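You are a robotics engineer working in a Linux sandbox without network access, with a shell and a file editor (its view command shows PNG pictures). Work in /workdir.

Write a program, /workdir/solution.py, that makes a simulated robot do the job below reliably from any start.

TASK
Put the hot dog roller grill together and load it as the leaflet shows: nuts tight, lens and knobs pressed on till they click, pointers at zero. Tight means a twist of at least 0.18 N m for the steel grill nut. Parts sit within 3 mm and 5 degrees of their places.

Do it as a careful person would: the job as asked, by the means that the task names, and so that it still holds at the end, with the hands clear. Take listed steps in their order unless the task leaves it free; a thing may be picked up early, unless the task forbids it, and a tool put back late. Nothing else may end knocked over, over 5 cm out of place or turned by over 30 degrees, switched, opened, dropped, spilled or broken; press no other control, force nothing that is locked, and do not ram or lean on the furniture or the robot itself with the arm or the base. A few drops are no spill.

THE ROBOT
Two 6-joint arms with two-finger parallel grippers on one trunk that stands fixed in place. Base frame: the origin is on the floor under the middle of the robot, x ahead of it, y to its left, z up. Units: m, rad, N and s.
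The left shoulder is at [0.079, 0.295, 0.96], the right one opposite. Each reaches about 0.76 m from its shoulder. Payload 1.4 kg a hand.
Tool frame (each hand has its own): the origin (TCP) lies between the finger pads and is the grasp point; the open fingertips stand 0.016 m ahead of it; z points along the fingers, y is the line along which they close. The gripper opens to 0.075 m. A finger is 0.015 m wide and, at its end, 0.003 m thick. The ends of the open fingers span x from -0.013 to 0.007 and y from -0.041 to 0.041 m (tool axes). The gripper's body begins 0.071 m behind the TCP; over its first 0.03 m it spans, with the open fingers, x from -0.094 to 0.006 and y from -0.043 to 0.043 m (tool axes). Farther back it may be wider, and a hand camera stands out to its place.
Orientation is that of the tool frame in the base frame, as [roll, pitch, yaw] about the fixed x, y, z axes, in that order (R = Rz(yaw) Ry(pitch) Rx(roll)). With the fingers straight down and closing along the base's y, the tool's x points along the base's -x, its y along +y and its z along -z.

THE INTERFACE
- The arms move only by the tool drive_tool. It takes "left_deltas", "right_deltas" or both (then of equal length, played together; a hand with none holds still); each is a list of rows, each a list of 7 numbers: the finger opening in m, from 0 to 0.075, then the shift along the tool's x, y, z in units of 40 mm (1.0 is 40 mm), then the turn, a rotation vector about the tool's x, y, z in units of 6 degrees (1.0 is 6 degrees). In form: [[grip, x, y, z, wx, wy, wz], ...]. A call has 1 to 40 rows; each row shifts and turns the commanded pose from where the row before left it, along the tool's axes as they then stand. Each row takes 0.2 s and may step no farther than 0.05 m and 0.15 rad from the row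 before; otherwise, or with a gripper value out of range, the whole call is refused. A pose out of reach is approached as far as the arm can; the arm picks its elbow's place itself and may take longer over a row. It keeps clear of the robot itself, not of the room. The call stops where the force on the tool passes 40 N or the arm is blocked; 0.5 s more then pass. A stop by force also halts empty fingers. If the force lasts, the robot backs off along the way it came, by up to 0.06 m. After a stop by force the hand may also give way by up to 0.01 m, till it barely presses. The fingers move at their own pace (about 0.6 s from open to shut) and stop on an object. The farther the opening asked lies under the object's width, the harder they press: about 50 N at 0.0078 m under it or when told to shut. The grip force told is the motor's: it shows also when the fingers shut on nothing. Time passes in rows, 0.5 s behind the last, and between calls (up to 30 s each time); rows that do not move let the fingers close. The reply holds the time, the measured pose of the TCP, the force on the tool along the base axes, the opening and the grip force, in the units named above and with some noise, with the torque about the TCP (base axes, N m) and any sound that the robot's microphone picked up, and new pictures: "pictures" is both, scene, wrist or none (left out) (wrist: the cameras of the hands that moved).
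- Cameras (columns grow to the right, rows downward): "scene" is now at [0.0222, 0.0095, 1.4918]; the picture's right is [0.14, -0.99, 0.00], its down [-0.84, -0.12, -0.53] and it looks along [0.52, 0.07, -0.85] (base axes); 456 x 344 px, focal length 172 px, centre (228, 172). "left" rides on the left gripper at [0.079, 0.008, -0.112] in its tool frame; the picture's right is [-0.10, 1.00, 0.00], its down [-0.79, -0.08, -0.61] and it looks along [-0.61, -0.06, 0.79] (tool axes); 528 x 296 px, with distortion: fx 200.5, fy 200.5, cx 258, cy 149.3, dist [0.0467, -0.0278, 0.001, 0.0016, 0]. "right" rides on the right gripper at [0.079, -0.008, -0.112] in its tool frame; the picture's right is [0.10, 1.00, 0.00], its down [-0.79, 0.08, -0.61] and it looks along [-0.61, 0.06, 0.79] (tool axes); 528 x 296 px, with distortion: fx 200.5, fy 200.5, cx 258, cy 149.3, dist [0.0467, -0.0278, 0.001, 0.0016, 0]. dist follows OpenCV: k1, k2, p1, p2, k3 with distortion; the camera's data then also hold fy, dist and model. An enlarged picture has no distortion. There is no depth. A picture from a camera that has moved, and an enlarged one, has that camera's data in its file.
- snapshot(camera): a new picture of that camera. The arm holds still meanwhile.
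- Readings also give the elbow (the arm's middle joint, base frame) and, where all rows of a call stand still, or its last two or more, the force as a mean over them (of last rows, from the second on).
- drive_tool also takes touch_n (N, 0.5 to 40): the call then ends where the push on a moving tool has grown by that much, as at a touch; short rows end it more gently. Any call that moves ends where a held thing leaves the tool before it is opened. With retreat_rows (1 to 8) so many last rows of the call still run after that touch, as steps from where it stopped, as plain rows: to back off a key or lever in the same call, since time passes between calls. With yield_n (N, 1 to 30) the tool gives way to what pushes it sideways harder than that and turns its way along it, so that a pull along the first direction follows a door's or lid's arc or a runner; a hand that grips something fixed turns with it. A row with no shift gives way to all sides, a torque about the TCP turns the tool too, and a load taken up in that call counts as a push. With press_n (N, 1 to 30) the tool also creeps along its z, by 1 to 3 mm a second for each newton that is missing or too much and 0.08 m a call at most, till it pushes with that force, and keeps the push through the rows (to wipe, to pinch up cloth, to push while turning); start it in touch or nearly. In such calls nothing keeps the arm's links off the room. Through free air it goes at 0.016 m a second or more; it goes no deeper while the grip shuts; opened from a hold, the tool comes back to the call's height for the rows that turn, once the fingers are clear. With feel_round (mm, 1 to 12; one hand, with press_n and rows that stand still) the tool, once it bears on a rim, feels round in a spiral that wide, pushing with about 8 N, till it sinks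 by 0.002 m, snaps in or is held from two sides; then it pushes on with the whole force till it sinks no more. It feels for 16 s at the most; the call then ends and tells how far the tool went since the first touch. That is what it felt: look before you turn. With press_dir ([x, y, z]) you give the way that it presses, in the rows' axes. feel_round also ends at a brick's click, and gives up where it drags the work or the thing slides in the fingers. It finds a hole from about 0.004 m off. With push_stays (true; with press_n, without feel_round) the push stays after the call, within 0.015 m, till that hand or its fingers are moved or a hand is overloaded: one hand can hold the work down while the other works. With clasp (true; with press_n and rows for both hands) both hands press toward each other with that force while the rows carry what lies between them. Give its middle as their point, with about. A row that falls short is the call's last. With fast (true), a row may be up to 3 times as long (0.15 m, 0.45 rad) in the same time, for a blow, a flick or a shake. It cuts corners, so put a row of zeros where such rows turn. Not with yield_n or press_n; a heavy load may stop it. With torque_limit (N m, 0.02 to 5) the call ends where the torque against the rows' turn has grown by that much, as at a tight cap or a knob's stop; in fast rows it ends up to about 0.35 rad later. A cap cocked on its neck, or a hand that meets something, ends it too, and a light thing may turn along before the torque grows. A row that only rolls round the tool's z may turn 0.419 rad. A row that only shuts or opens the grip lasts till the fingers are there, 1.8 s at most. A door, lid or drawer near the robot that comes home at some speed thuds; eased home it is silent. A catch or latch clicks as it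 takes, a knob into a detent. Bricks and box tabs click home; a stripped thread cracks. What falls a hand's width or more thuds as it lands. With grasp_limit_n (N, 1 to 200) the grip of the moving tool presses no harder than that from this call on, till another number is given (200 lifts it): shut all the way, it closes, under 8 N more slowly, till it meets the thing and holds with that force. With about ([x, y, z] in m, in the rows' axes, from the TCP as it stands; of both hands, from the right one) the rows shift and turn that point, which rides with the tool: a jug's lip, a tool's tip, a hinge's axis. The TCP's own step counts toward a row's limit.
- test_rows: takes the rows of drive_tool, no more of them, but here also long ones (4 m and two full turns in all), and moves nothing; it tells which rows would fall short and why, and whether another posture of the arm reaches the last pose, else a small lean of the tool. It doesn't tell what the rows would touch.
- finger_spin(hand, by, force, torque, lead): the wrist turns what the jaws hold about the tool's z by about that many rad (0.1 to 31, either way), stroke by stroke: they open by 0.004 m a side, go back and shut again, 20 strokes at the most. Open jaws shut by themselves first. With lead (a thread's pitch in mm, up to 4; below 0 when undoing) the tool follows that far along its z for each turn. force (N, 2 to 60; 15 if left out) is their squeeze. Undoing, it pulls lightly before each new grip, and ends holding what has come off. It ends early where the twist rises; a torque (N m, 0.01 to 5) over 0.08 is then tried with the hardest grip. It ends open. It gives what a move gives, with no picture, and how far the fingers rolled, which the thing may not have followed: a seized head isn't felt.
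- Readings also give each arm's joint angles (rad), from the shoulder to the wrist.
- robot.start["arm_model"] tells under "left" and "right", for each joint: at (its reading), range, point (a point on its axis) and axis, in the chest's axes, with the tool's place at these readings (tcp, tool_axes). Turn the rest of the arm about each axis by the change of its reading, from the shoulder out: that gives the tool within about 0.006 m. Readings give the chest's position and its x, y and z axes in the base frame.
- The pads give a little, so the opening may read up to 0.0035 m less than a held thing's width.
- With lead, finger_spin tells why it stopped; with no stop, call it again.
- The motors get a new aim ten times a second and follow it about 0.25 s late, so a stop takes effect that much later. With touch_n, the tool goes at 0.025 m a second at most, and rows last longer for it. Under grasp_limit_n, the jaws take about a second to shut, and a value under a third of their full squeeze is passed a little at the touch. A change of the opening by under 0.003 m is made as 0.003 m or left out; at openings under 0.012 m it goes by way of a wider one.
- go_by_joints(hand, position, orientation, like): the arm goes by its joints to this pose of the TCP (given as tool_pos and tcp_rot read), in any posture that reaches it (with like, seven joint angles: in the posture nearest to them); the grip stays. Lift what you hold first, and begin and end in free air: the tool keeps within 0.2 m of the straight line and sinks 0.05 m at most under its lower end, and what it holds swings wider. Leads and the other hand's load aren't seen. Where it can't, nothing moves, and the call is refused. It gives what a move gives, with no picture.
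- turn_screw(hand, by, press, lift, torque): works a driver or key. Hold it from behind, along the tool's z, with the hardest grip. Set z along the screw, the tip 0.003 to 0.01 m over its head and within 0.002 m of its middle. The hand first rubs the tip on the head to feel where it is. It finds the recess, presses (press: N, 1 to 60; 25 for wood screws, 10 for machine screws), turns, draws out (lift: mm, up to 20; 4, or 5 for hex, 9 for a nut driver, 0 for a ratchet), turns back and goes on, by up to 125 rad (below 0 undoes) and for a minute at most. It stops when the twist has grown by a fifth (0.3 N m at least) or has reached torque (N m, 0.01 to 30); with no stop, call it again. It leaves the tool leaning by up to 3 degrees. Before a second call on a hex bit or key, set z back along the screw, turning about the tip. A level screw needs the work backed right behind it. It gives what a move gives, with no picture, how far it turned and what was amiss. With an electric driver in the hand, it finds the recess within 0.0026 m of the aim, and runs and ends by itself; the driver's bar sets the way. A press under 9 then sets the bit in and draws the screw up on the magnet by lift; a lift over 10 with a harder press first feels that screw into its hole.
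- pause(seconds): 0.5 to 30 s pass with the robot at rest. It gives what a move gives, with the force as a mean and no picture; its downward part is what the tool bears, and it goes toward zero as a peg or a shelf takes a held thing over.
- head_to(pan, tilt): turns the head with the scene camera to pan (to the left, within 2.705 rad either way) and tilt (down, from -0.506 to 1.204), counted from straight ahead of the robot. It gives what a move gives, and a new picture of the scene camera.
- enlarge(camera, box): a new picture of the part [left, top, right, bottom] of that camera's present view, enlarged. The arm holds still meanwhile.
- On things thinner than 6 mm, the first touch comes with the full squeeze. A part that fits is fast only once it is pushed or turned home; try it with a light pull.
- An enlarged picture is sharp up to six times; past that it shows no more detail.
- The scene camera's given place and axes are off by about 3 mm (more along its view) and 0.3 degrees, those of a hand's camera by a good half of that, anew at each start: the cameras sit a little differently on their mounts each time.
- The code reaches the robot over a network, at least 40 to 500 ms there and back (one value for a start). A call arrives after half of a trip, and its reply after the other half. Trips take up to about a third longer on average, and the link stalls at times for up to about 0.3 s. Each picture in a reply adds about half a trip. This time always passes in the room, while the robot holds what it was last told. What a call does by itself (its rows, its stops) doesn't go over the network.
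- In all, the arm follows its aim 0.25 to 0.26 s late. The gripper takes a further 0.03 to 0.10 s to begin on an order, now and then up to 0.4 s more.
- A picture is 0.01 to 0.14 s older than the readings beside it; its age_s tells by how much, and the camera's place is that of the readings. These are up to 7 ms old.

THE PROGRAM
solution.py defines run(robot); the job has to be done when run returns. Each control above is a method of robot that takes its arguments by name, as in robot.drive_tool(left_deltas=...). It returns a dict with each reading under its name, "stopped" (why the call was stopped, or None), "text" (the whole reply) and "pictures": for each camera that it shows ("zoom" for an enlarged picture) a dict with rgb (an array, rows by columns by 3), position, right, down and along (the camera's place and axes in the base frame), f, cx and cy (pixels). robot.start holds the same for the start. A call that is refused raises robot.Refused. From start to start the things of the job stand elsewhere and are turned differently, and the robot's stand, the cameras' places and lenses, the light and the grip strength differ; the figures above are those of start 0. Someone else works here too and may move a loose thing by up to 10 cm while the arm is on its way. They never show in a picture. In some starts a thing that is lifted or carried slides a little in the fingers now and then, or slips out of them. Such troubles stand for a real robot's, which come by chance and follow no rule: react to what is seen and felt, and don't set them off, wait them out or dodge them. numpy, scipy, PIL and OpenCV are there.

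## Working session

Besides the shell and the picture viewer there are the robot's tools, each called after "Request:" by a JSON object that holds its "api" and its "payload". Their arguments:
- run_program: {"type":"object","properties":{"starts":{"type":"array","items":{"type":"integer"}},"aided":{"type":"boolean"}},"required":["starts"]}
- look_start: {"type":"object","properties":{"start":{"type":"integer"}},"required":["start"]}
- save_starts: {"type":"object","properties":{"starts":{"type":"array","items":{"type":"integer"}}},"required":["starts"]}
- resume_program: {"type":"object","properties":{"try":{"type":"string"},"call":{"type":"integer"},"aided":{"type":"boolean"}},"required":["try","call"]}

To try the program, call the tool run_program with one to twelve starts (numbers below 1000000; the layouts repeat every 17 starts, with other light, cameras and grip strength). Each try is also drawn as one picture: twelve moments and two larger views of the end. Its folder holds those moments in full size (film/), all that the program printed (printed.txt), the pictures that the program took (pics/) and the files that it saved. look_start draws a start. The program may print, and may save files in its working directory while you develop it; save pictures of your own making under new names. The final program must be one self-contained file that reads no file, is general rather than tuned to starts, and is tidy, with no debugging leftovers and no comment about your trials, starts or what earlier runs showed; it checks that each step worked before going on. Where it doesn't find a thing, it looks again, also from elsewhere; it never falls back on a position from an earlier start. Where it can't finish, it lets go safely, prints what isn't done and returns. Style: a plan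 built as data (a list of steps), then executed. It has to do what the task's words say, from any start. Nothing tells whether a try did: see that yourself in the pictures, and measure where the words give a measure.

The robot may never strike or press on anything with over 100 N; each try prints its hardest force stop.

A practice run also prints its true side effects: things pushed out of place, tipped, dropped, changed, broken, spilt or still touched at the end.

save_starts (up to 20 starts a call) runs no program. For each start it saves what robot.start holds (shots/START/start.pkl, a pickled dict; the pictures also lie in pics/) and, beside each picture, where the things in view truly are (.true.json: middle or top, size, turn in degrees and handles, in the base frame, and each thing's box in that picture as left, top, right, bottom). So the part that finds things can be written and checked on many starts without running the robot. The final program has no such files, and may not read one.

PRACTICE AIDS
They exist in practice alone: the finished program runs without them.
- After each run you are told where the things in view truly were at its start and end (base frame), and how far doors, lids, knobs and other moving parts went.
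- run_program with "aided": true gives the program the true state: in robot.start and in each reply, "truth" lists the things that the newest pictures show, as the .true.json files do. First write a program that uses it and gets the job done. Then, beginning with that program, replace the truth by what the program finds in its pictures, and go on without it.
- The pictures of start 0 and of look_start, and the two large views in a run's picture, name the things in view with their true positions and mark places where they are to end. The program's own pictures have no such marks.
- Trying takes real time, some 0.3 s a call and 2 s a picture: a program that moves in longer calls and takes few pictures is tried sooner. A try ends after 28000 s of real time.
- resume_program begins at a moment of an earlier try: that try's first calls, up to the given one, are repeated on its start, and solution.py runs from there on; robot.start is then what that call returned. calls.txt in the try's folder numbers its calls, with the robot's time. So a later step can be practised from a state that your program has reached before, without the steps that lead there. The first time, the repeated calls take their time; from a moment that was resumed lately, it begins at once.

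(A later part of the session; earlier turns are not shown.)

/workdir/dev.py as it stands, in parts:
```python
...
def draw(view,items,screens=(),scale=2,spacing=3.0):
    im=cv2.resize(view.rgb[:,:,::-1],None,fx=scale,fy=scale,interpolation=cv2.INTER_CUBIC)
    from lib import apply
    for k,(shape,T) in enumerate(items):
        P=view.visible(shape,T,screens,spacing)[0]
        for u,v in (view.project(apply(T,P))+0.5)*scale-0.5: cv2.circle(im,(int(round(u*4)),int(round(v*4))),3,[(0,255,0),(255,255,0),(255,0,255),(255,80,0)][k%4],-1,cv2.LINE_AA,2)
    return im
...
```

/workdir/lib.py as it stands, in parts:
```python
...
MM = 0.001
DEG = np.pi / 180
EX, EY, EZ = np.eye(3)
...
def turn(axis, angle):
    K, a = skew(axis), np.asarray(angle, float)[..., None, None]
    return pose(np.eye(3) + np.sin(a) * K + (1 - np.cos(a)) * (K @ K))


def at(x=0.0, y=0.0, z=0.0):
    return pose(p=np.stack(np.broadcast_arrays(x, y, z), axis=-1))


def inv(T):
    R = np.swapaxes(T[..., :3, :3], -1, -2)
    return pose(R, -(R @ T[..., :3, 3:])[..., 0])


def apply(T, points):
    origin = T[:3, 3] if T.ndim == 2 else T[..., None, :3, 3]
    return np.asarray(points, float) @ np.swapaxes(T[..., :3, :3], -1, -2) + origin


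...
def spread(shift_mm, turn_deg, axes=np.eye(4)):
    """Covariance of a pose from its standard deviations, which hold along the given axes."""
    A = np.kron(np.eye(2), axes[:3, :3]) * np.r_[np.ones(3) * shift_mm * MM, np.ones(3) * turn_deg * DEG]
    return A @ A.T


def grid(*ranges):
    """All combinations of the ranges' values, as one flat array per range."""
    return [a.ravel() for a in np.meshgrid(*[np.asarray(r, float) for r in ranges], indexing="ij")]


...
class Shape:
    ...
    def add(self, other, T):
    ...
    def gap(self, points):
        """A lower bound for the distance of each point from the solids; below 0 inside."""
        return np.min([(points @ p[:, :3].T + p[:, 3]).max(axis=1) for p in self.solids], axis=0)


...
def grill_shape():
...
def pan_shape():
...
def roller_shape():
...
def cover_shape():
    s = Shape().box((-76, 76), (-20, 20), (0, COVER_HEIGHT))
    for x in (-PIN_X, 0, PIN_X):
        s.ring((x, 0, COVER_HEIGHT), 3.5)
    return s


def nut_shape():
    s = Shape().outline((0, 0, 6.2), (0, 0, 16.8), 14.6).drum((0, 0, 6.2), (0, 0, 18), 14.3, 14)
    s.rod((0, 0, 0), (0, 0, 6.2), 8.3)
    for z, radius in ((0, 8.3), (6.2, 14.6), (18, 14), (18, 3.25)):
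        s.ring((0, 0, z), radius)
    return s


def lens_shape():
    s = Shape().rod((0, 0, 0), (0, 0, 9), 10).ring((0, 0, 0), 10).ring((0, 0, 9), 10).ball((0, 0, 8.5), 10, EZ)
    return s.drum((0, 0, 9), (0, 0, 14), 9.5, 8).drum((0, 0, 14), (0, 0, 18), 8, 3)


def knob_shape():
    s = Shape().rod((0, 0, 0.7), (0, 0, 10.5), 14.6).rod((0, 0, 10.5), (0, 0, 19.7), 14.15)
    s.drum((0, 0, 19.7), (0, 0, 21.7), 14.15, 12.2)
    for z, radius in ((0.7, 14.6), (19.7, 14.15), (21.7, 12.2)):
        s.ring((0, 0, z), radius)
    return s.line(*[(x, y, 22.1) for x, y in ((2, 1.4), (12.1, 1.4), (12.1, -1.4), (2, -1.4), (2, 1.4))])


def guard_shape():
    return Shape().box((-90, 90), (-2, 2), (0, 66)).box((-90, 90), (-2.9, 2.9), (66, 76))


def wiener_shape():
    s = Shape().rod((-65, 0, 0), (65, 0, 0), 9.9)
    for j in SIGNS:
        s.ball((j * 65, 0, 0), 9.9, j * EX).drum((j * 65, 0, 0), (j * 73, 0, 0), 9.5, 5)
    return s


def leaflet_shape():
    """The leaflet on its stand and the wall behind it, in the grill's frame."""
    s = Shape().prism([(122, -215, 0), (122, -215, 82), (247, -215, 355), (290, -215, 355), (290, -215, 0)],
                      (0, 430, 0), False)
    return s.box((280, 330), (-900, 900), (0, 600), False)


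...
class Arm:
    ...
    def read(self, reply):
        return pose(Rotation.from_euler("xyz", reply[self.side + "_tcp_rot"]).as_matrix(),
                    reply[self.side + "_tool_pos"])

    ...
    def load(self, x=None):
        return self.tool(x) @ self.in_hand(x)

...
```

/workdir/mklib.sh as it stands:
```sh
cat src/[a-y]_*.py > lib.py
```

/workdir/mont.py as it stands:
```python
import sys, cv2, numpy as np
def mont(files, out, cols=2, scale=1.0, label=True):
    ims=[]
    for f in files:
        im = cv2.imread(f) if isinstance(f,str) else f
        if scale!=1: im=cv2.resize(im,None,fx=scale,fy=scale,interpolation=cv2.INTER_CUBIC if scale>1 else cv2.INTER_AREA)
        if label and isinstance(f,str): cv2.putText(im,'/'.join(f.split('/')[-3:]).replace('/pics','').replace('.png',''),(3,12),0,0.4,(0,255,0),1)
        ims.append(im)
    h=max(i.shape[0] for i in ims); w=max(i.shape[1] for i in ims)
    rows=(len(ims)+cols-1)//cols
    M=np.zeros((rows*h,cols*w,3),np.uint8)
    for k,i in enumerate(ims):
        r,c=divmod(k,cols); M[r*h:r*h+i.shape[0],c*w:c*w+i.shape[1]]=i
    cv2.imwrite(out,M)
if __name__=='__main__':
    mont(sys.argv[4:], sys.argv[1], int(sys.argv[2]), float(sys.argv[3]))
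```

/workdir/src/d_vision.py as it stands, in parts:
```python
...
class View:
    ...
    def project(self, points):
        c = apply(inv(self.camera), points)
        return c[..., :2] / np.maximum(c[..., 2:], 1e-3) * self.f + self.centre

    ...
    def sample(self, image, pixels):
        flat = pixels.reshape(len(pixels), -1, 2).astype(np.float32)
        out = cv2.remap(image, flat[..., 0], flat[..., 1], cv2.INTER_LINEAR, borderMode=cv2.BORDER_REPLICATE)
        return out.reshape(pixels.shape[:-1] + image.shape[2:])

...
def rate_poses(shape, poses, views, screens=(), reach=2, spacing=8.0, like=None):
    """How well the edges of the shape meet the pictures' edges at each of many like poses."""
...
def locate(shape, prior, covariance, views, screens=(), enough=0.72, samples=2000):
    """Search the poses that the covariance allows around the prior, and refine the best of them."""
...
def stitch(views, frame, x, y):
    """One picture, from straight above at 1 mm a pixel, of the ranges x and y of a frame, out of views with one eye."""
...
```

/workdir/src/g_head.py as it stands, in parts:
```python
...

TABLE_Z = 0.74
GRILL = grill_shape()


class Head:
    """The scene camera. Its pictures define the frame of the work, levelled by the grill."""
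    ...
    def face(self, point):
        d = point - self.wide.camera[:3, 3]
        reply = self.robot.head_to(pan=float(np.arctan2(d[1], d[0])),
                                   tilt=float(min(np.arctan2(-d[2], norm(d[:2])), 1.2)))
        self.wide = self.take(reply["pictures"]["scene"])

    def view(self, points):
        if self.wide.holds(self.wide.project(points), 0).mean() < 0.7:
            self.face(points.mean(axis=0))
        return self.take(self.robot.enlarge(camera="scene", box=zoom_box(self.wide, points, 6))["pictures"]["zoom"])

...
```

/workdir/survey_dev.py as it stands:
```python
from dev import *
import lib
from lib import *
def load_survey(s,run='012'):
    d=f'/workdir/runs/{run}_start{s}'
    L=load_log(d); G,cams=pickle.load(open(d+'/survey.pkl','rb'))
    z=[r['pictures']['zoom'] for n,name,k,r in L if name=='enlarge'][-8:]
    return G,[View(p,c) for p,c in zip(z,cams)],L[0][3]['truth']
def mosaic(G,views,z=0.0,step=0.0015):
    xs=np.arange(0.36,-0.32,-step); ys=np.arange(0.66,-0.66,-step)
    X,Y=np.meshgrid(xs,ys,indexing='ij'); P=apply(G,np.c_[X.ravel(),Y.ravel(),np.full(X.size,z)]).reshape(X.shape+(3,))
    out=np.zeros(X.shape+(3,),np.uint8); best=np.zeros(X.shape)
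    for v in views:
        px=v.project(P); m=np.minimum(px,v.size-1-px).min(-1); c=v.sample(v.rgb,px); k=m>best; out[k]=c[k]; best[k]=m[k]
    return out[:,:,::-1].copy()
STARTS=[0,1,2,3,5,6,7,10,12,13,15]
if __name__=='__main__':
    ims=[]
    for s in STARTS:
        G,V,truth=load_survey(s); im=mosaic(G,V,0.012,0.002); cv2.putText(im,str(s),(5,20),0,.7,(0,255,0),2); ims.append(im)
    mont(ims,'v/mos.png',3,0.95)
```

View /workdir/v/pano.png

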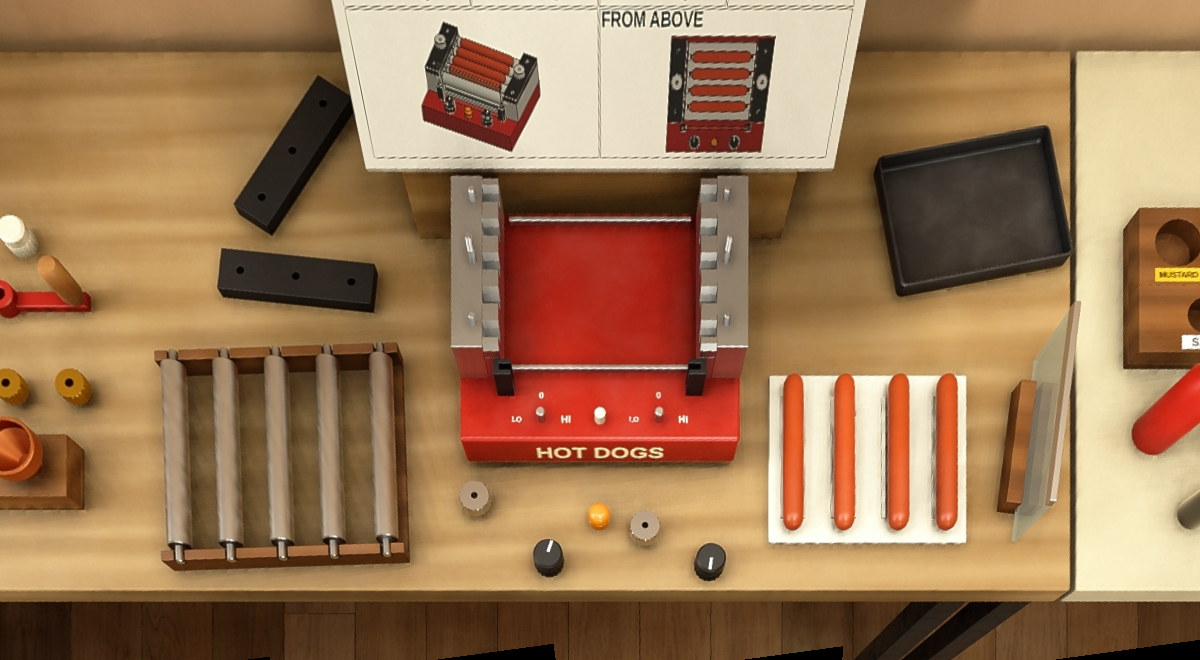

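```bash
cd /workdir && cat > src/e_kinds.py <<'E'
# ---------------------------------------------------------------- the kinds of parts, and finding them

TABLE_Z = 0.74
GRILL, LEAFLET = grill_shape(), leaflet_shape()

# Ranges of brightness, green to red and blue to red, each as a multiple of the table's.
BLACK = (0.05, 0.62), (1.02, 1.5), (1.22, 2.6)
STEEL = (0.62, 2.0), (1.04, 1.5), (1.22, 2.3)
MEAT = (0.85, 2.0), (0.45, 0.82), (0.15, 0.8)
AMBER = (0.95, 2.0), (0.68, 1.1), (0.0, 0.7)


@dataclass(eq=False)
class Kind:
    """Sizes are in mm: half the length and width of the face that shows from above, and its height."""
    name: str
    count: int
    shape: Shape
    colour: tuple
    face: tuple
    rest: float  # height of its origin over the table, as it is laid out
    period: float  # the turn about the upright, in degrees, after which it looks the same; 0 if it is round


PAN = Kind("drip pan", 1, pan_shape(), BLACK, (86, 65, 16), 0, 180)
ROLLER = Kind("roller", 5, roller_shape(), STEEL, (88, 11, 0), 20, 180)
COVER = Kind("axle cover", 2, cover_shape(), BLACK, (76, 20, 8), 0, 180)
NUT = Kind("nut", 2, nut_shape(), STEEL, (14, 14, 15), 0, 0)
LENS = Kind("lens", 1, lens_shape(), AMBER, (10, 10, 9), 0, 0)
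KNOB = Kind("knob", 2, knob_shape(), BLACK, (15, 15, 12), 0, 0)
GUARD = Kind("splash guard", 1, guard_shape(), STEEL, (90, 4, 71), 4, 180)
WIENER = Kind("wiener", 4, wiener_shape(), MEAT, (73, 10, 0), 16, 180)
KINDS = PAN, ROLLER, COVER, NUT, LENS, KNOB, GUARD, WIENER


def colour_mask(view, colour):
    rgb = cv2.blur(view.rgb, (3, 3)).astype(np.float32) + 1
    traits = np.dstack([rgb[..., 0], rgb[..., 1] / rgb[..., 0], rgb[..., 2] / rgb[..., 0]])
    wood = (rgb[..., 0] > 90) & (np.abs(traits[..., 1:] - (0.76, 0.48)) < 0.11).all(axis=2)
    low, high = np.array(colour).T * np.median(traits[wood], axis=0)
    return cv2.GaussianBlur(((traits > low) & (traits < high)).all(axis=2).astype(np.float32), (0, 0), 2)


def propose(kind, view, spots):
    """For each spot on the table, the pose at which the kind's colour fills its face best, and how well."""
    mask = colour_mask(view, kind.colour)
    length, width, height = kind.face
    t = np.arange(16) * np.pi / 8
    rim = np.c_[np.cos(t), np.sin(t)]
    if kind.period:
        rim /= np.abs(rim).max(axis=1, keepdims=True)
    inner, outer = (np.c_[rim * np.maximum((length + more, width + more), 1), np.full(16, height)] * MM
                    for more in (-5, 8))

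    def tint(poses, probes):
        return view.sample(mask, view.project(apply(poses, probes))).mean(axis=1)

    poses = at(spots[:, 0], spots[:, 1], TABLE_Z + kind.rest * MM)
    poses = poses[tint(poses, inner * (0.4 / length, 0.4 / width, 1) * (20, 20, 1)) > 0.4]
    if not len(poses):
        return poses, np.zeros(0)
    turns = turn(EZ, np.arange(0, kind.period or 1, 3) * DEG)
    scores = np.array([tint(poses @ T, inner) - 0.7 * tint(poses @ T, outer) for T in turns])
    return poses @ turns[scores.argmax(axis=0)], scores.max(axis=0)


def search(kind, view, spots, screens):
    """Fits of the kind at distinct spots, the likeliest first."""
    poses, scores = propose(kind, view, spots)
    fits = []
    for _ in range(2 * kind.count + 6):
        if not np.any(scores > 0.25):
            break
        T, score = poses[scores.argmax()], scores.max()
        cover = spread((6, 6, 0.5), (0.3, 0.3, 4 if kind.period else 0.01), T)
        fit = locate(kind.shape, T, cover, [view], screens, samples=600)
        fit.tint = score
        fits.append(fit)
        local = np.abs(apply(inv(T), poses[:, :3, 3])[:, :2]) / MM
        scores = np.where((local < np.add(kind.face[:2], 10)).all(axis=1), 0, scores)
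    return sorted(fits, key=lambda fit: -fit.share * fit.tint)


E
python3 - <<'E'
import re
s=open('/workdir/src/g_head.py').read()
s=s.replace("TABLE_Z = 0.74\nGRILL = grill_shape()\n\n\n","")
open('/workdir/src/g_head.py','w').write(s)
E
sh mklib.sh; cat > t1.py <<'E'
from survey_dev import *
import time,sys
ims=[]
for s in [int(a) for a in sys.argv[1:]] or STARTS:
    G,V,truth=load_survey(s); W=stitch(V,G,(-0.3,0.36),(-0.6,0.6))
    spots=apply(G,np.c_[tuple(grid(np.arange(-0.235,0.3,0.003),np.arange(-0.56,0.56,0.003),[0]))])
    scr=[(GRILL,G,0.002),(LEAFLET,G,0.002)]
    spots=spots[GRILL.gap(apply(inv(G),spots)+[0,0,0.02])>0.005]; spots=spots[LEAFLET.gap(apply(inv(G),spots)+[0,0,0.01])>0.005]
    items=[]; t0=time.time(); line=''
    for k in KINDS:
        fits=search(k,W,spots,scr)
        line+=f' | {k.name[:4]} '+' '.join(f'{f.share*100:.0f}/{f.tint*100:.0f}' for f in fits[:k.count])+' ('+' '.join(f'{f.share*100:.0f}/{f.tint*100:.0f}' for f in fits[k.count:k.count+1])+')'
        items+=[(k.shape,f.T) for f in fits[:k.count]]
    print(s,f'{time.time()-t0:.0f}s',line,flush=True)
    ims.append(draw(W,items,scr,1,3))
mont(ims,'v/det.png',3,0.55)
E
python3 t1.py
```

```text
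Traceback (most recent call last):
  File "/workdir/t1.py", line 11, in <module>
    fits=search(k,W,spots,scr)
  File "/workdir/lib.py", line 655, in search
    poses, scores = propose(kind, view, spots)
                    ~~~~~~~^^^^^^^^^^^^^^^^^^^
  File "/workdir/lib.py", line 645, in propose
    poses = poses[tint(poses, inner * (0.4 / length, 0.4 / width, 1) * (20, 20, 1)) > 0.4]
                  ~~~~^^^^^^^^^^^^^^^^^^^^^^^^^^^^^^^^^^^^^^^^^^^^^^^^^^^^^^^^^^^^^
  File "/workdir/lib.py", line 642, in tint
    return view.sample(mask, view.project(apply(poses, probes))).mean(axis=1)
           ~~~~~~~~~~~^^^^^^^^^^^^^^^^^^^^^^^^^^^^^^^^^^^^^^^^^^
  File "/workdir/lib.py", line 421, in sample
    out = cv2.remap(image, flat[..., 0], flat[..., 1], cv2.INTER_LINEAR, borderMode=cv2.BORDER_REPLICATE)
cv2.error: OpenCV(4.12.0) /io/opencv/modules/imgproc/src/imgwarp.cpp:1713: error: (-215:Assertion failed) dst.cols < SHRT_MAX && dst.rows < SHRT_MAX && src.cols < SHRT_MAX && src.rows < SHRT_MAX in function 'remap'
```

View /workdir/v/det.png

```text
The path /workdir/v/det.png does not exist. Please provide a valid path.
```

```bash
cd /workdir && python3 - <<'E'
s=open('src/e_kinds.py').read()
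s=s.replace("""        return view.sample(mask, view.project(apply(poses, probes))).mean(axis=1)
""","""        u, v = np.clip(np.rint(view.project(apply(poses, probes))), 0, view.size - 1).astype(int).T
        return mask[v, u].mean(axis=0)
""")
s=s.replace("tint(poses, inner * (0.4 / length, 0.4 / width, 1) * (20, 20, 1)) > 0.4]","tint(poses, inner[::4] * (4 / length, 4 / length, 1)) > 0.3]")
open('src/e_kinds.py','w').write(s)
E
sh mklib.sh; python3 t1.py
```

```text
0 7s  | drip 62/98 (10/34) | roll 69/90 65/92 65/86 59/89 65/75 (36/69) | axle 81/97 80/93 (53/69) | nut 69/99 66/100 (27/79) | lens 66/72 (29/74) | knob 65/88 60/91 (23/67) | spla 48/78 (38/89) | wien 96/96 91/96 90/96 87/96 (36/52)
1 7s  | drip 68/92 (16/34) | roll 75/90 68/87 63/91 65/83 72/71 (35/75) | axle 82/97 76/98 (45/69) | nut 77/99 71/99 (29/82) | lens 59/67 (29/63) | knob 63/87 62/88 (26/66) | spla 39/85 (36/89) | wien 92/95 88/96 87/95 86/94 (28/42)
2 10s  | drip 66/94 (24/61) | roll 80/72 46/88 49/74 44/75 38/77 (36/83) | axle 87/71 53/69 (32/69) | nut 80/99 74/99 (24/79) | lens 64/76 (12/69) | knob 66/92 66/89 (21/72) | spla 52/86 (38/88) | wien 94/97 92/95 90/97 86/96 (30/44)
3 7s  | drip 66/75 (17/38) | roll 69/88 68/89 59/84 49/80 39/73 (36/71) | axle 84/96 81/97 (51/54) | nut 70/100 70/100 (23/74) | lens 53/61 (40/56) | knob 68/88 68/87 (29/66) | spla 40/90 (41/83) | wien 92/90 87/95 82/96 82/93 (36/53)
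5 8s  | drip 66/72 (22/60) | roll 67/79 51/88 42/86 40/90 38/83 (37/68) | axle 89/96 84/97 (41/65) | nut 72/100 72/99 (29/81) | lens 72/80 (39/61) | knob 73/86 66/88 (27/71) | spla 51/89 (48/88) | wien 83/89 77/88 87/73 53/64 (15/36)
6 7s  | drip 61/97 (27/32) | roll 76/89 69/87 67/86 62/83 66/69 (33/80) | axle 82/96 79/66 (51/69) | nut 74/99 69/99 (32/75) | lens 56/60 (28/58) | knob 72/88 64/90 (22/67) | spla 41/84 (36/92) | wien 92/96 91/96 90/97 86/96 (35/49)
7 7s  | drip 60/88 () | roll 75/88 65/90 66/83 65/71 58/72 (41/71) | axle 87/95 79/94 (48/64) | nut 75/98 74/99 (30/77) | lens 70/61 (35/59) | knob 70/92 65/91 (25/67) | spla 47/78 (39/93) | wien 95/95 94/96 91/96 86/95 (39/38)
10 7s  | drip 65/93 () | roll 78/89 74/91 73/91 73/83 75/72 (43/74) | axle 89/98 81/97 (46/69) | nut 75/100 75/100 (30/78) | lens 58/65 (38/62) | knob 66/90 68/86 (28/63) | spla 33/91 (34/85) | wien 93/95 94/93 91/96 91/93 (29/49)
12 6s  | drip 68/84 () | roll 77/86 68/91 75/81 74/72 43/78 (43/68) | axle 92/98 84/94 (52/65) | nut 74/99 73/99 (28/85) | lens 70/71 (42/60) | knob 69/86 63/88 (24/67) | spla 42/78 (36/86) | wien 95/95 94/96 95/94 69/96 (40/44)
13 6s  | drip 62/88 () | roll 73/90 69/91 70/85 67/77 52/70 (36/69) | axle 89/98 82/96 (51/69) | nut 78/100 77/100 (20/83) | lens 66/64 (39/62) | knob 72/89 66/90 (26/65) | spla 41/91 (36/88) | wien 94/96 94/95 94/93 91/95 (28/52)
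15 8s  | drip 62/75 (33/60) | roll 60/68 55/69 53/66 53/67 52/67 (40/79) | axle 87/98 91/73 (50/68) | nut 76/100 69/99 (27/75) | lens 66/76 (44/60) | knob 74/87 72/88 (29/66) | spla 63/88 (46/91) | wien 91/91 81/96 53/75 40/38 (18/67)
```

View /workdir/v/det.png

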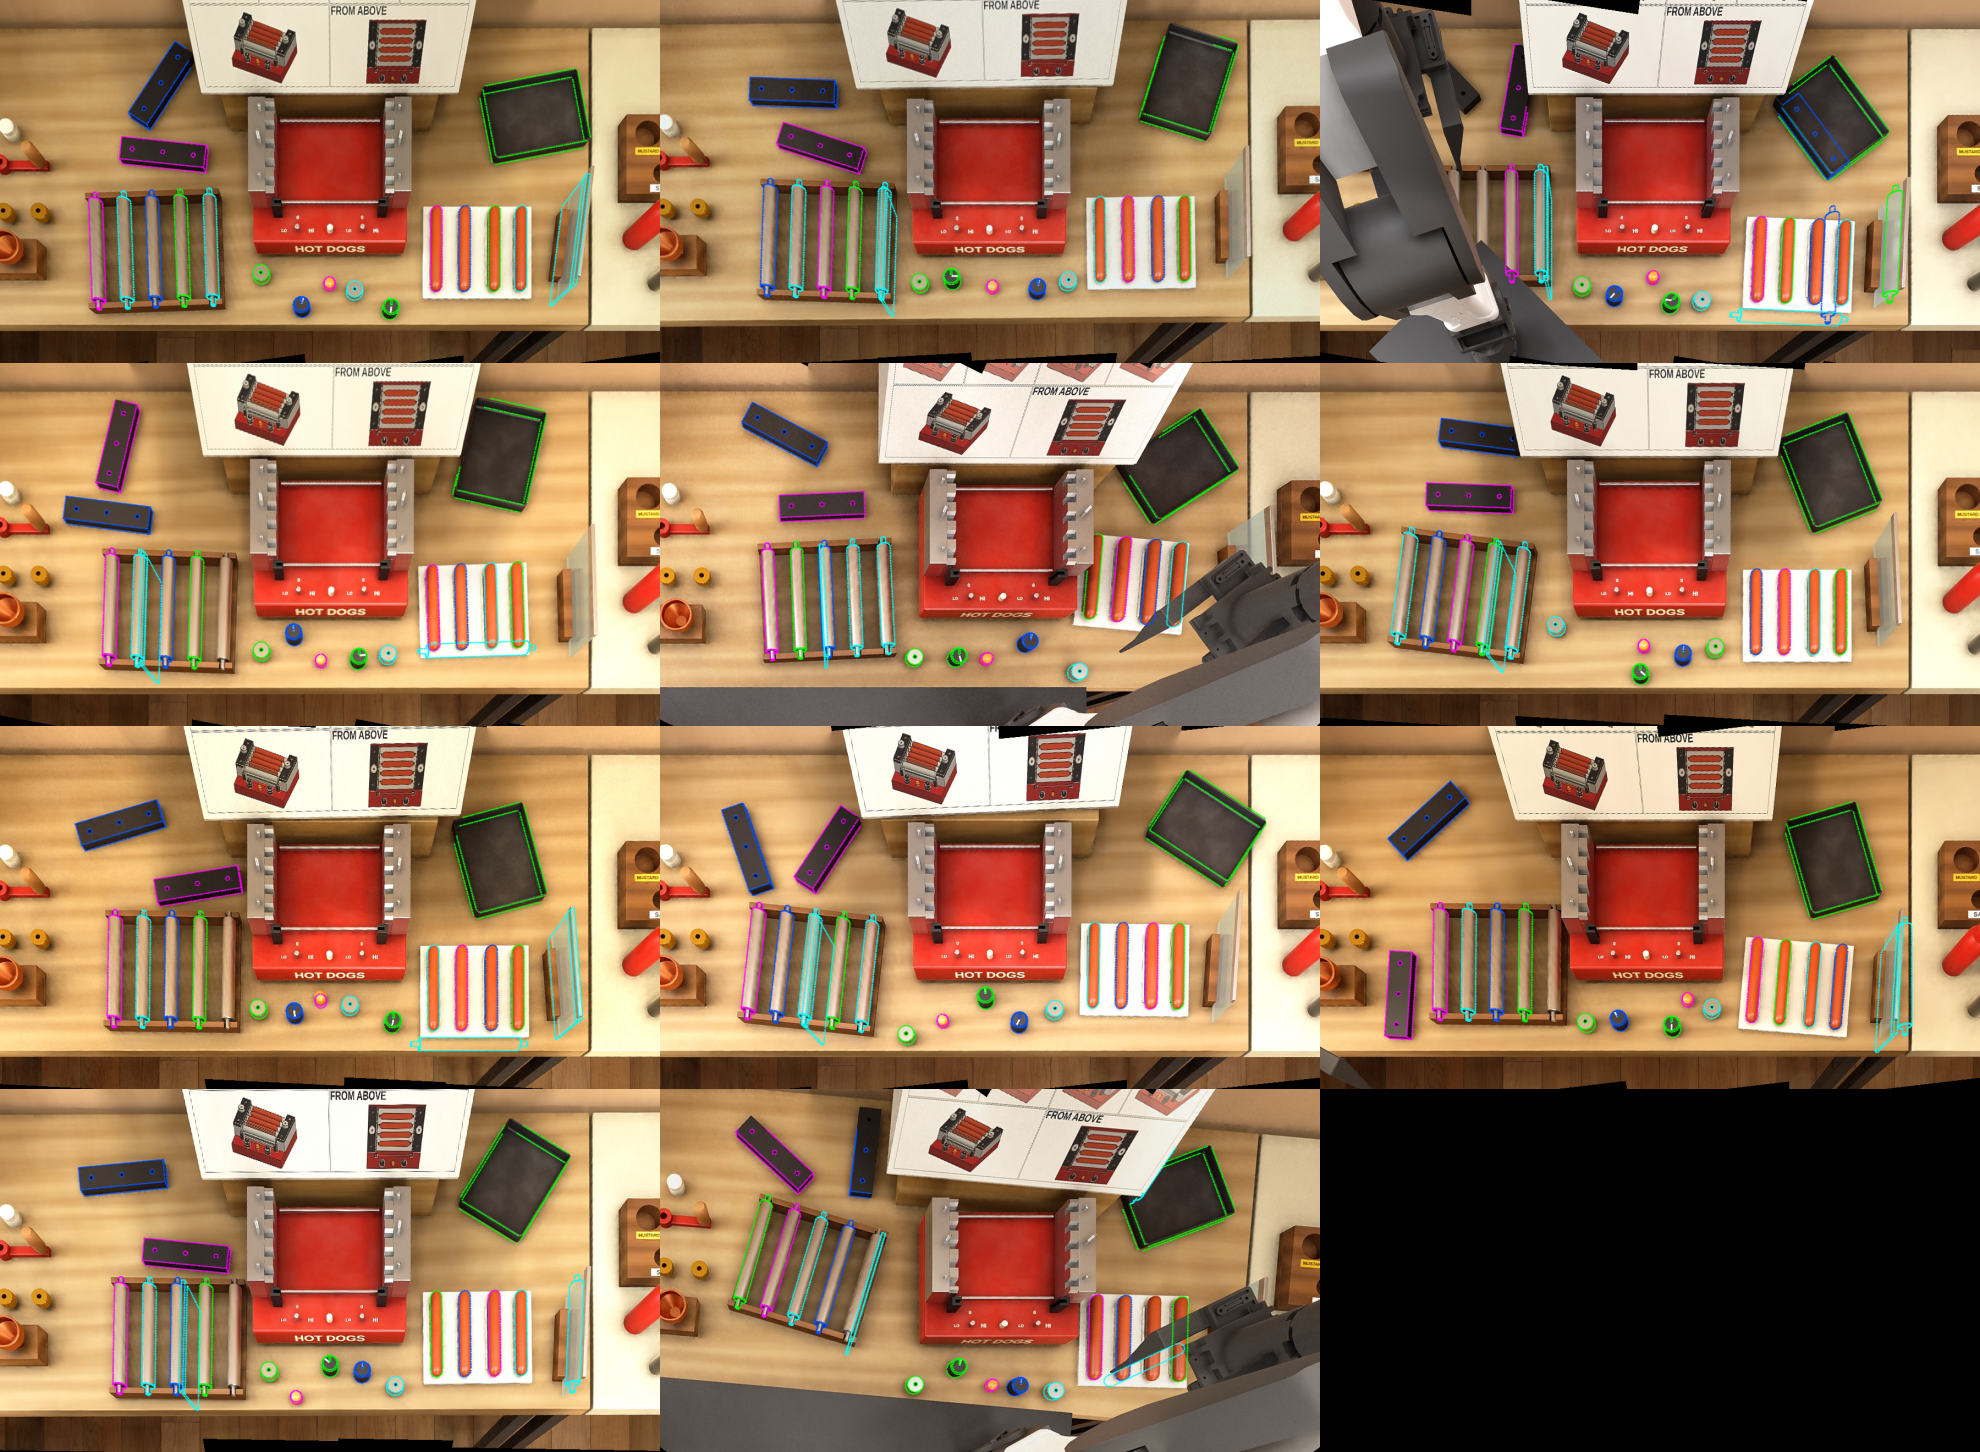

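```bash
cd /workdir && python3 - <<'E'
s=open('src/e_kinds.py').read()
i=s.index("def propose(")
s=s[:i]+'''def propose(kind, view, spots, screens):
    """For each spot on the table, the pose at which the kind's colour and edges fit best, and how well."""
    mask = colour_mask(view, kind.colour)
    length, width, height = kind.face
    face = np.c_[tuple(grid(np.linspace(-0.8, 0.8, 5) * (length - 3), np.array([-0.5, 0.5]) * width, [height]))] * MM

    def tint(poses, probes):
        u, v = np.clip(np.rint(view.project(apply(poses, probes))), 0, view.size - 1).astype(int).T
        return mask[v, u].mean(axis=0)

    poses = at(spots[:, 0], spots[:, 1], TABLE_Z + kind.rest * MM)
    poses = poses[tint(poses, face * (10 / length, 1, 1)) > 0.4]
    blocks = np.unique(poses[:, :2, 3] // 0.15, axis=0, return_inverse=True)[1].ravel()
    turns = turn(EZ, np.arange(0, kind.period or 1, 3) * DEG)
    scores = np.zeros((len(turns), len(poses)))
    for score, T in zip(scores, turns):
        tints = tint(poses @ T, face)
        for block in np.unique(blocks[tints > 0.55]):
            chosen = (blocks == block) & (tints > 0.55)
            edges = rate_poses(kind.shape, poses[chosen] @ T, [view], reach=3, spacing=length / 6)
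            score[chosen] = edges * np.sqrt(tints[chosen])
    return poses @ turns[scores.argmax(axis=0)], scores.max(axis=0)


def covered(kind, T, spots):
    """Which spots on the table lie under a thing of this kind at T, or close to it."""
    return (np.abs(apply(inv(T), spots)[:, :2]) < np.add(kind.face[:2], 14) * MM).all(axis=1)


def search(kind, view, spots, screens, count):
    """Up to count fits of the kind at distinct spots, the likeliest first."""
    poses, scores = propose(kind, view, spots, screens)
    fits = []
    for _ in range(count + 4):
        if np.any(scores > 0.2):
            T = poses[scores.argmax()]
            slack = spread((4, 4, 0.5), (0.3, 0.3, 2 if kind.period else 0.01), T)
            fits.append(locate(kind.shape, T, slack, [view], screens, samples=600))
            fits[-1].tint=scores.max()
            scores[covered(kind, T, poses[:, :3, 3])] = 0
    return sorted(fits, key=lambda fit: -fit.share)


'''
s=s.replace("STEEL = (0.62, 2.0), (1.04, 1.5), (1.22, 2.3)","STEEL = (0.55, 2.0), (0.9, 1.5), (1.15, 2.3)")
open('src/e_kinds.py','w').write(s)
s=open('t1.py').read()
s=s.replace("fits=search(k,W,spots,scr)","fits=search(k,W,spots,scr,k.count)\n        for f in fits[:k.count]:\n            if f.share>0.5: spots=spots[~covered(k,f.T,spots)]")
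s=s.replace("for k in KINDS","for k in (PAN,WIENER,COVER,ROLLER,NUT,KNOB,LENS,GUARD)")
open('t1.py','w').write(s)
E
sh mklib.sh; python3 t1.py
```

```text
0 9s  | drip 62/79 () | wien 96/86 91/87 88/81 87/85 (46/26) | axle 81/76 80/74 () | roll 69/60 65/56 65/58 65/58 58/58 (38/39) | nut 69/58 69/58 (27/24) | knob 67/58 60/58 () | lens 66/63 (33/47) | spla 49/60 (32/44)
1 10s  | drip 68/82 () | wien 92/85 88/84 86/87 86/83 () | axle 82/78 76/75 () | roll 75/65 73/63 69/65 67/63 63/60 (34/44) | nut 77/60 73/63 (18/24) | knob 64/57 62/52 () | lens 55/42 (38/50) | spla 50/72 (35/46)
2 27s  | drip 66/74 (29/33) | wien 94/85 92/83 90/85 86/89 () | axle 87/54 44/43 (40/55) | roll 81/67 47/45 45/55 41/51 40/46 (38/43) | nut 80/63 74/64 (30/36) | knob 66/57 65/57 (26/34) | lens 66/68 () | spla 59/57 (57/55)
3 9s  | drip 66/82 () | wien 92/83 88/83 87/84 84/87 (33/21) | axle 84/81 81/72 () | roll 73/60 70/66 67/62 62/60 48/56 (40/40) | nut 71/61 70/60 (21/28) | knob 68/53 67/58 () | lens 49/42 (40/49) | spla 54/62 (28/44)
5 14s  | drip 66/71 (42/26) | wien 87/52 83/77 54/68 50/43 () | axle 89/82 84/74 (47/52) | roll 66/64 51/69 44/71 40/64 38/67 (38/43) | nut 72/69 72/64 (24/31) | knob 73/53 66/54 (38/44) | lens 71/67 (37/52) | spla 52/71 (41/66)
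6 9s  | drip 61/76 () | wien 92/86 91/85 90/86 87/82 () | axle 82/76 79/62 () | roll 74/65 69/62 69/64 66/56 62/60 (38/44) | nut 74/62 69/59 (25/23) | knob 72/62 65/54 () | lens 56/47 (40/49) | spla 50/66 (41/47)
7 10s  | drip 60/78 () | wien 95/86 93/84 91/89 86/85 () | axle 86/74 79/77 () | roll 75/59 74/66 65/63 65/61 65/66 (37/41) | nut 75/65 74/65 (31/28) | knob 68/56 64/57 () | lens 59/59 (39/51) | spla 51/66 (33/52)
10 10s  | drip 66/83 (25/22) | wien 94/84 93/83 91/87 91/87 (41/27) | axle 89/78 81/78 () | roll 77/65 75/67 75/60 74/66 72/62 (46/50) | nut 74/63 73/61 (24/24) | knob 70/58 66/58 () | lens 52/37 (37/51) | spla 50/66 (32/47)
12 9s  | drip 68/80 () | wien 96/79 95/82 94/83 67/81 () | axle 92/82 84/80 () | roll 76/67 74/64 74/61 73/58 69/67 (35/44) | nut 74/58 73/59 (21/26) | knob 68/52 63/58 () | lens 70/59 (42/48) | spla 54/62 (32/56)
13 10s  | drip 69/82 () | wien 94/86 94/82 93/81 91/86 () | axle 89/78 82/74 () | roll 73/65 70/64 69/56 69/65 68/62 (29/50) | nut 78/65 77/63 (18/25) | knob 72/61 66/55 () | lens 55/36 (40/51) | spla 50/69 (30/48)
15 16s  | drip 55/58 (36/33) | wien 91/75 80/71 53/37 42/38 () | axle 91/70 87/73 (55/54) | roll 69/56 60/63 55/62 54/59 50/65 (37/41) | nut 75/67 69/58 (18/27) | knob 75/56 72/57 (36/42) | lens 66/66 (41/52) | spla 85/44 (38/43)
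```

```bash
cd /workdir && cat > t2.py <<'E'
from survey_dev import *
ims=[]
for s,k,n,r in ((5,ROLLER,5,(150,150)),(3,ROLLER,5,(150,150)),(0,GUARD,1,(110,150)),(10,LENS,2,(30,30)),(3,LENS,2,(30,30))):
    G,V,truth=load_survey(s); W=stitch(V,G,(-0.3,0.36),(-0.6,0.6))
    spots=apply(G,np.c_[tuple(grid(np.arange(-0.235,0.3,0.003),np.arange(-0.56,0.56,0.003)[(slice(None,70) if k is GUARD else slice(None))],[0]))])
    scr=[(GRILL,G,0.002),(LEAFLET,G,0.002)]
    spots=spots[GRILL.gap(apply(inv(G),spots)+[0,0,0.02])>0.005]; spots=spots[LEAFLET.gap(apply(inv(G),spots)+[0,0,0.01])>0.005]
    fits=search(k,W,spots,scr,n)[:n]
    sc=2 if k is not LENS else 5
    im=draw(W,[(k.shape,f.T) for f in fits],scr,sc,5 if sc==2 else 2)
    cs=[W.project(f.T[:3,3]+[0,0,0.04*(k is GUARD)]) for f in fits]
    if k is LENS: ims.append(np.concatenate([im[int((c[1]-30)*sc):int((c[1]+30)*sc),int((c[0]-30)*sc):int((c[0]+30)*sc)] for c in cs],0))
    else:
        c=np.mean(cs,0); ims.append(im[int((c[1]-r[1])*sc):int((c[1]+r[1])*sc),int((c[0]-r[0])*sc):int((c[0]+r[0])*sc)])
    print([(round(f.share,2),round(f.T[2,3]-.74,4)) for f in fits])
h=max(i.shape[0] for i in ims)
cv2.imwrite('v/det.png',np.concatenate([np.pad(i,((0,h-i.shape[0]),(0,0),(0,0))) for i in ims],1))
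E
python3 t2.py
```

```text
[(np.float64(0.66), np.float64(0.02)), (np.float64(0.51), np.float64(0.02)), (np.float64(0.44), np.float64(0.02)), (np.float64(0.4), np.float64(0.02)), (np.float64(0.38), np.float64(0.02))]
[(np.float64(0.73), np.float64(0.02)), (np.float64(0.7), np.float64(0.02)), (np.float64(0.67), np.float64(0.02)), (np.float64(0.62), np.float64(0.02)), (np.float64(0.48), np.float64(0.02))]
[(np.float64(0.49), np.float64(0.0041))]
[(np.float64(0.52), np.float64(0.0)), (np.float64(0.37), np.float64(-0.0))]
[(np.float64(0.49), np.float64(0.0)), (np.float64(0.4), np.float64(0.0))]
```

View /workdir/v/det.png

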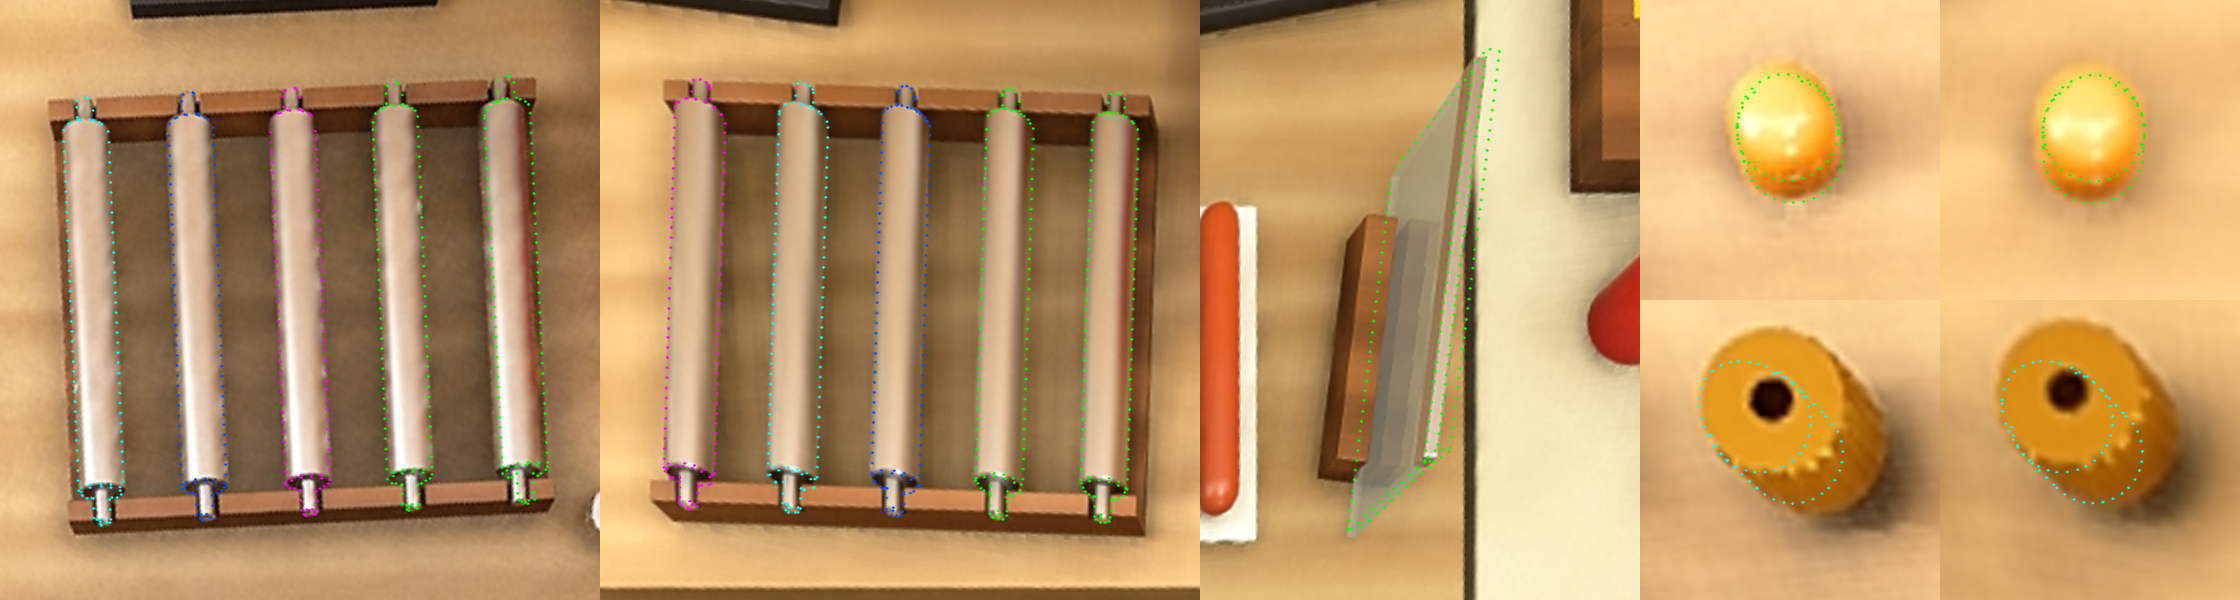

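```bash
cd /workdir && python3 - <<'E'
from dev import *
import glob,json
for s in range(17):
    f=glob.glob(f'shots/{s}/pics/*.true.json')+glob.glob(f'shots/{s}/*.true.json')
    names={}
    for x in f:
        d=json.load(open(x)); 
        if s==0 and 'scene' in x: print(x,type(d), str(d)[:400])
        for t in (d if isinstance(d,list) else d['things']): names[(t['name'],tuple(t.get('centre',t.get('middle'))))]=t
    from collections import Counter
    c=Counter(k[0].split()[-1] for k in names); g=[t for k,t in names.items() if k[0]=='roller grill'][0]
    print(s,g['centre'][:2],g['yaw']+90,dict(c))
E
python3 mont.py v/a.png 3 1.0 $(ls runs/008_start4/pics/*zoom.png | head -30 | awk 'NR%2==0' | head -12)
```

```text
shots/0/pics/000_scene.true.json <class 'dict'> {'time_s': 0.0, 'things': [{'name': 'roller grill', 'centre': [0.57, 0.015, 0.795], 'size': [0.264, 0.215, 0.111], 'yaw': -90.0, 'tilt': 0, 'foot_top_z': [0.74, 0.851], 'box': [213, 133, 269, 179]}, {'name': 'black drip pan', 'centre': [0.71, -0.352, 0.748], 'size': [0.172, 0.13, 0.016], 'yaw': -79.0, 'tilt': 0, 'foot_top_z': [0.74, 0.756], 'box': [291, 136, 329, 157]}, {'name': 'grill roller', 'c
0 [0.57, 0.015] 0.0 {'grill': 1, 'pan': 1, 'roller': 5, 'cover': 2, 'guard': 1, 'wiener': 4, 'nut': 1, 'knob': 1}
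1 [0.557, 0.015] 0.0 {'grill': 1, 'pan': 1, 'roller': 5, 'cover': 2, 'guard': 1, 'wiener': 4, 'nut': 1, 'knob': 1}
2 [0.463, 0.343] 45.0 {'grill': 1, 'pan': 1, 'roller': 5, 'cover': 2, 'guard': 1, 'wiener': 4, 'nut': 1, 'knob': 1}
3 [0.569, -0.035] 0.0 {'grill': 1, 'pan': 1, 'roller': 5, 'cover': 2, 'guard': 1, 'wiener': 4, 'nut': 1, 'knob': 1}
4 [0.569, -0.035] 0.0 {'grill': 1, 'pan': 1, 'roller': 5, 'cover': 2, 'guard': 1, 'wiener': 4, 'nut': 1, 'knob': 1}
5 [0.42, -0.335] 0.0 {'grill': 1, 'pan': 1, 'roller': 5, 'cover': 2, 'guard': 1, 'wiener': 4, 'nut': 1, 'knob': 1}
6 [0.57, 0.015] 0.0 {'grill': 1, 'pan': 1, 'roller': 5, 'cover': 2, 'guard': 1, 'wiener': 4, 'nut': 1, 'knob': 1}
7 [0.57, 0.015] 0.0 {'grill': 1, 'pan': 1, 'roller': 5, 'cover': 2, 'guard': 1, 'wiener': 4, 'nut': 1, 'knob': 1}
8 [0.549, 0.026] 1.0 {'grill': 1, 'pan': 1, 'roller': 5, 'cover': 2, 'guard': 1, 'wiener': 4, 'nut': 1, 'knob': 1}
9 [0.57, 0.015] 0.0 {'grill': 1, 'pan': 1, 'roller': 5, 'cover': 2, 'guard': 1, 'wiener': 4, 'nut': 1, 'knob': 1}
10 [0.57, 0.015] 0.0 {'grill': 1, 'pan': 1, 'roller': 5, 'cover': 2, 'guard': 1, 'wiener': 4, 'nut': 1, 'knob': 1}
11 [0.57, 0.015] 0.0 {'grill': 1, 'pan': 1, 'roller': 5, 'cover': 2, 'guard': 1, 'wiener': 4, 'nut': 1, 'knob': 1}
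12 [0.57, 0.115] 0.0 {'grill': 1, 'pan': 1, 'roller': 5, 'cover': 2, 'guard': 1, 'wiener': 4, 'nut': 1, 'knob': 1}
13 [0.562, 0.017] 0.0 {'grill': 1, 'pan': 1, 'roller': 5, 'cover': 2, 'guard': 1, 'wiener': 4, 'nut': 1, 'knob': 1}
14 [0.57, 0.015] 0.0 {'grill': 1, 'pan': 1, 'roller': 5, 'cover': 2, 'guard': 1, 'wiener': 4, 'nut': 1, 'knob': 1}
15 [0.407, -0.34] 5.0 {'grill': 1, 'pan': 1, 'roller': 5, 'cover': 2, 'guard': 1, 'wiener': 4, 'nut': 1, 'knob': 1}
16 [0.57, 0.015] 0.0 {'grill': 1, 'pan': 1, 'roller': 5, 'cover': 2, 'guard': 1, 'wiener': 4, 'nut': 1, 'knob': 1}
```

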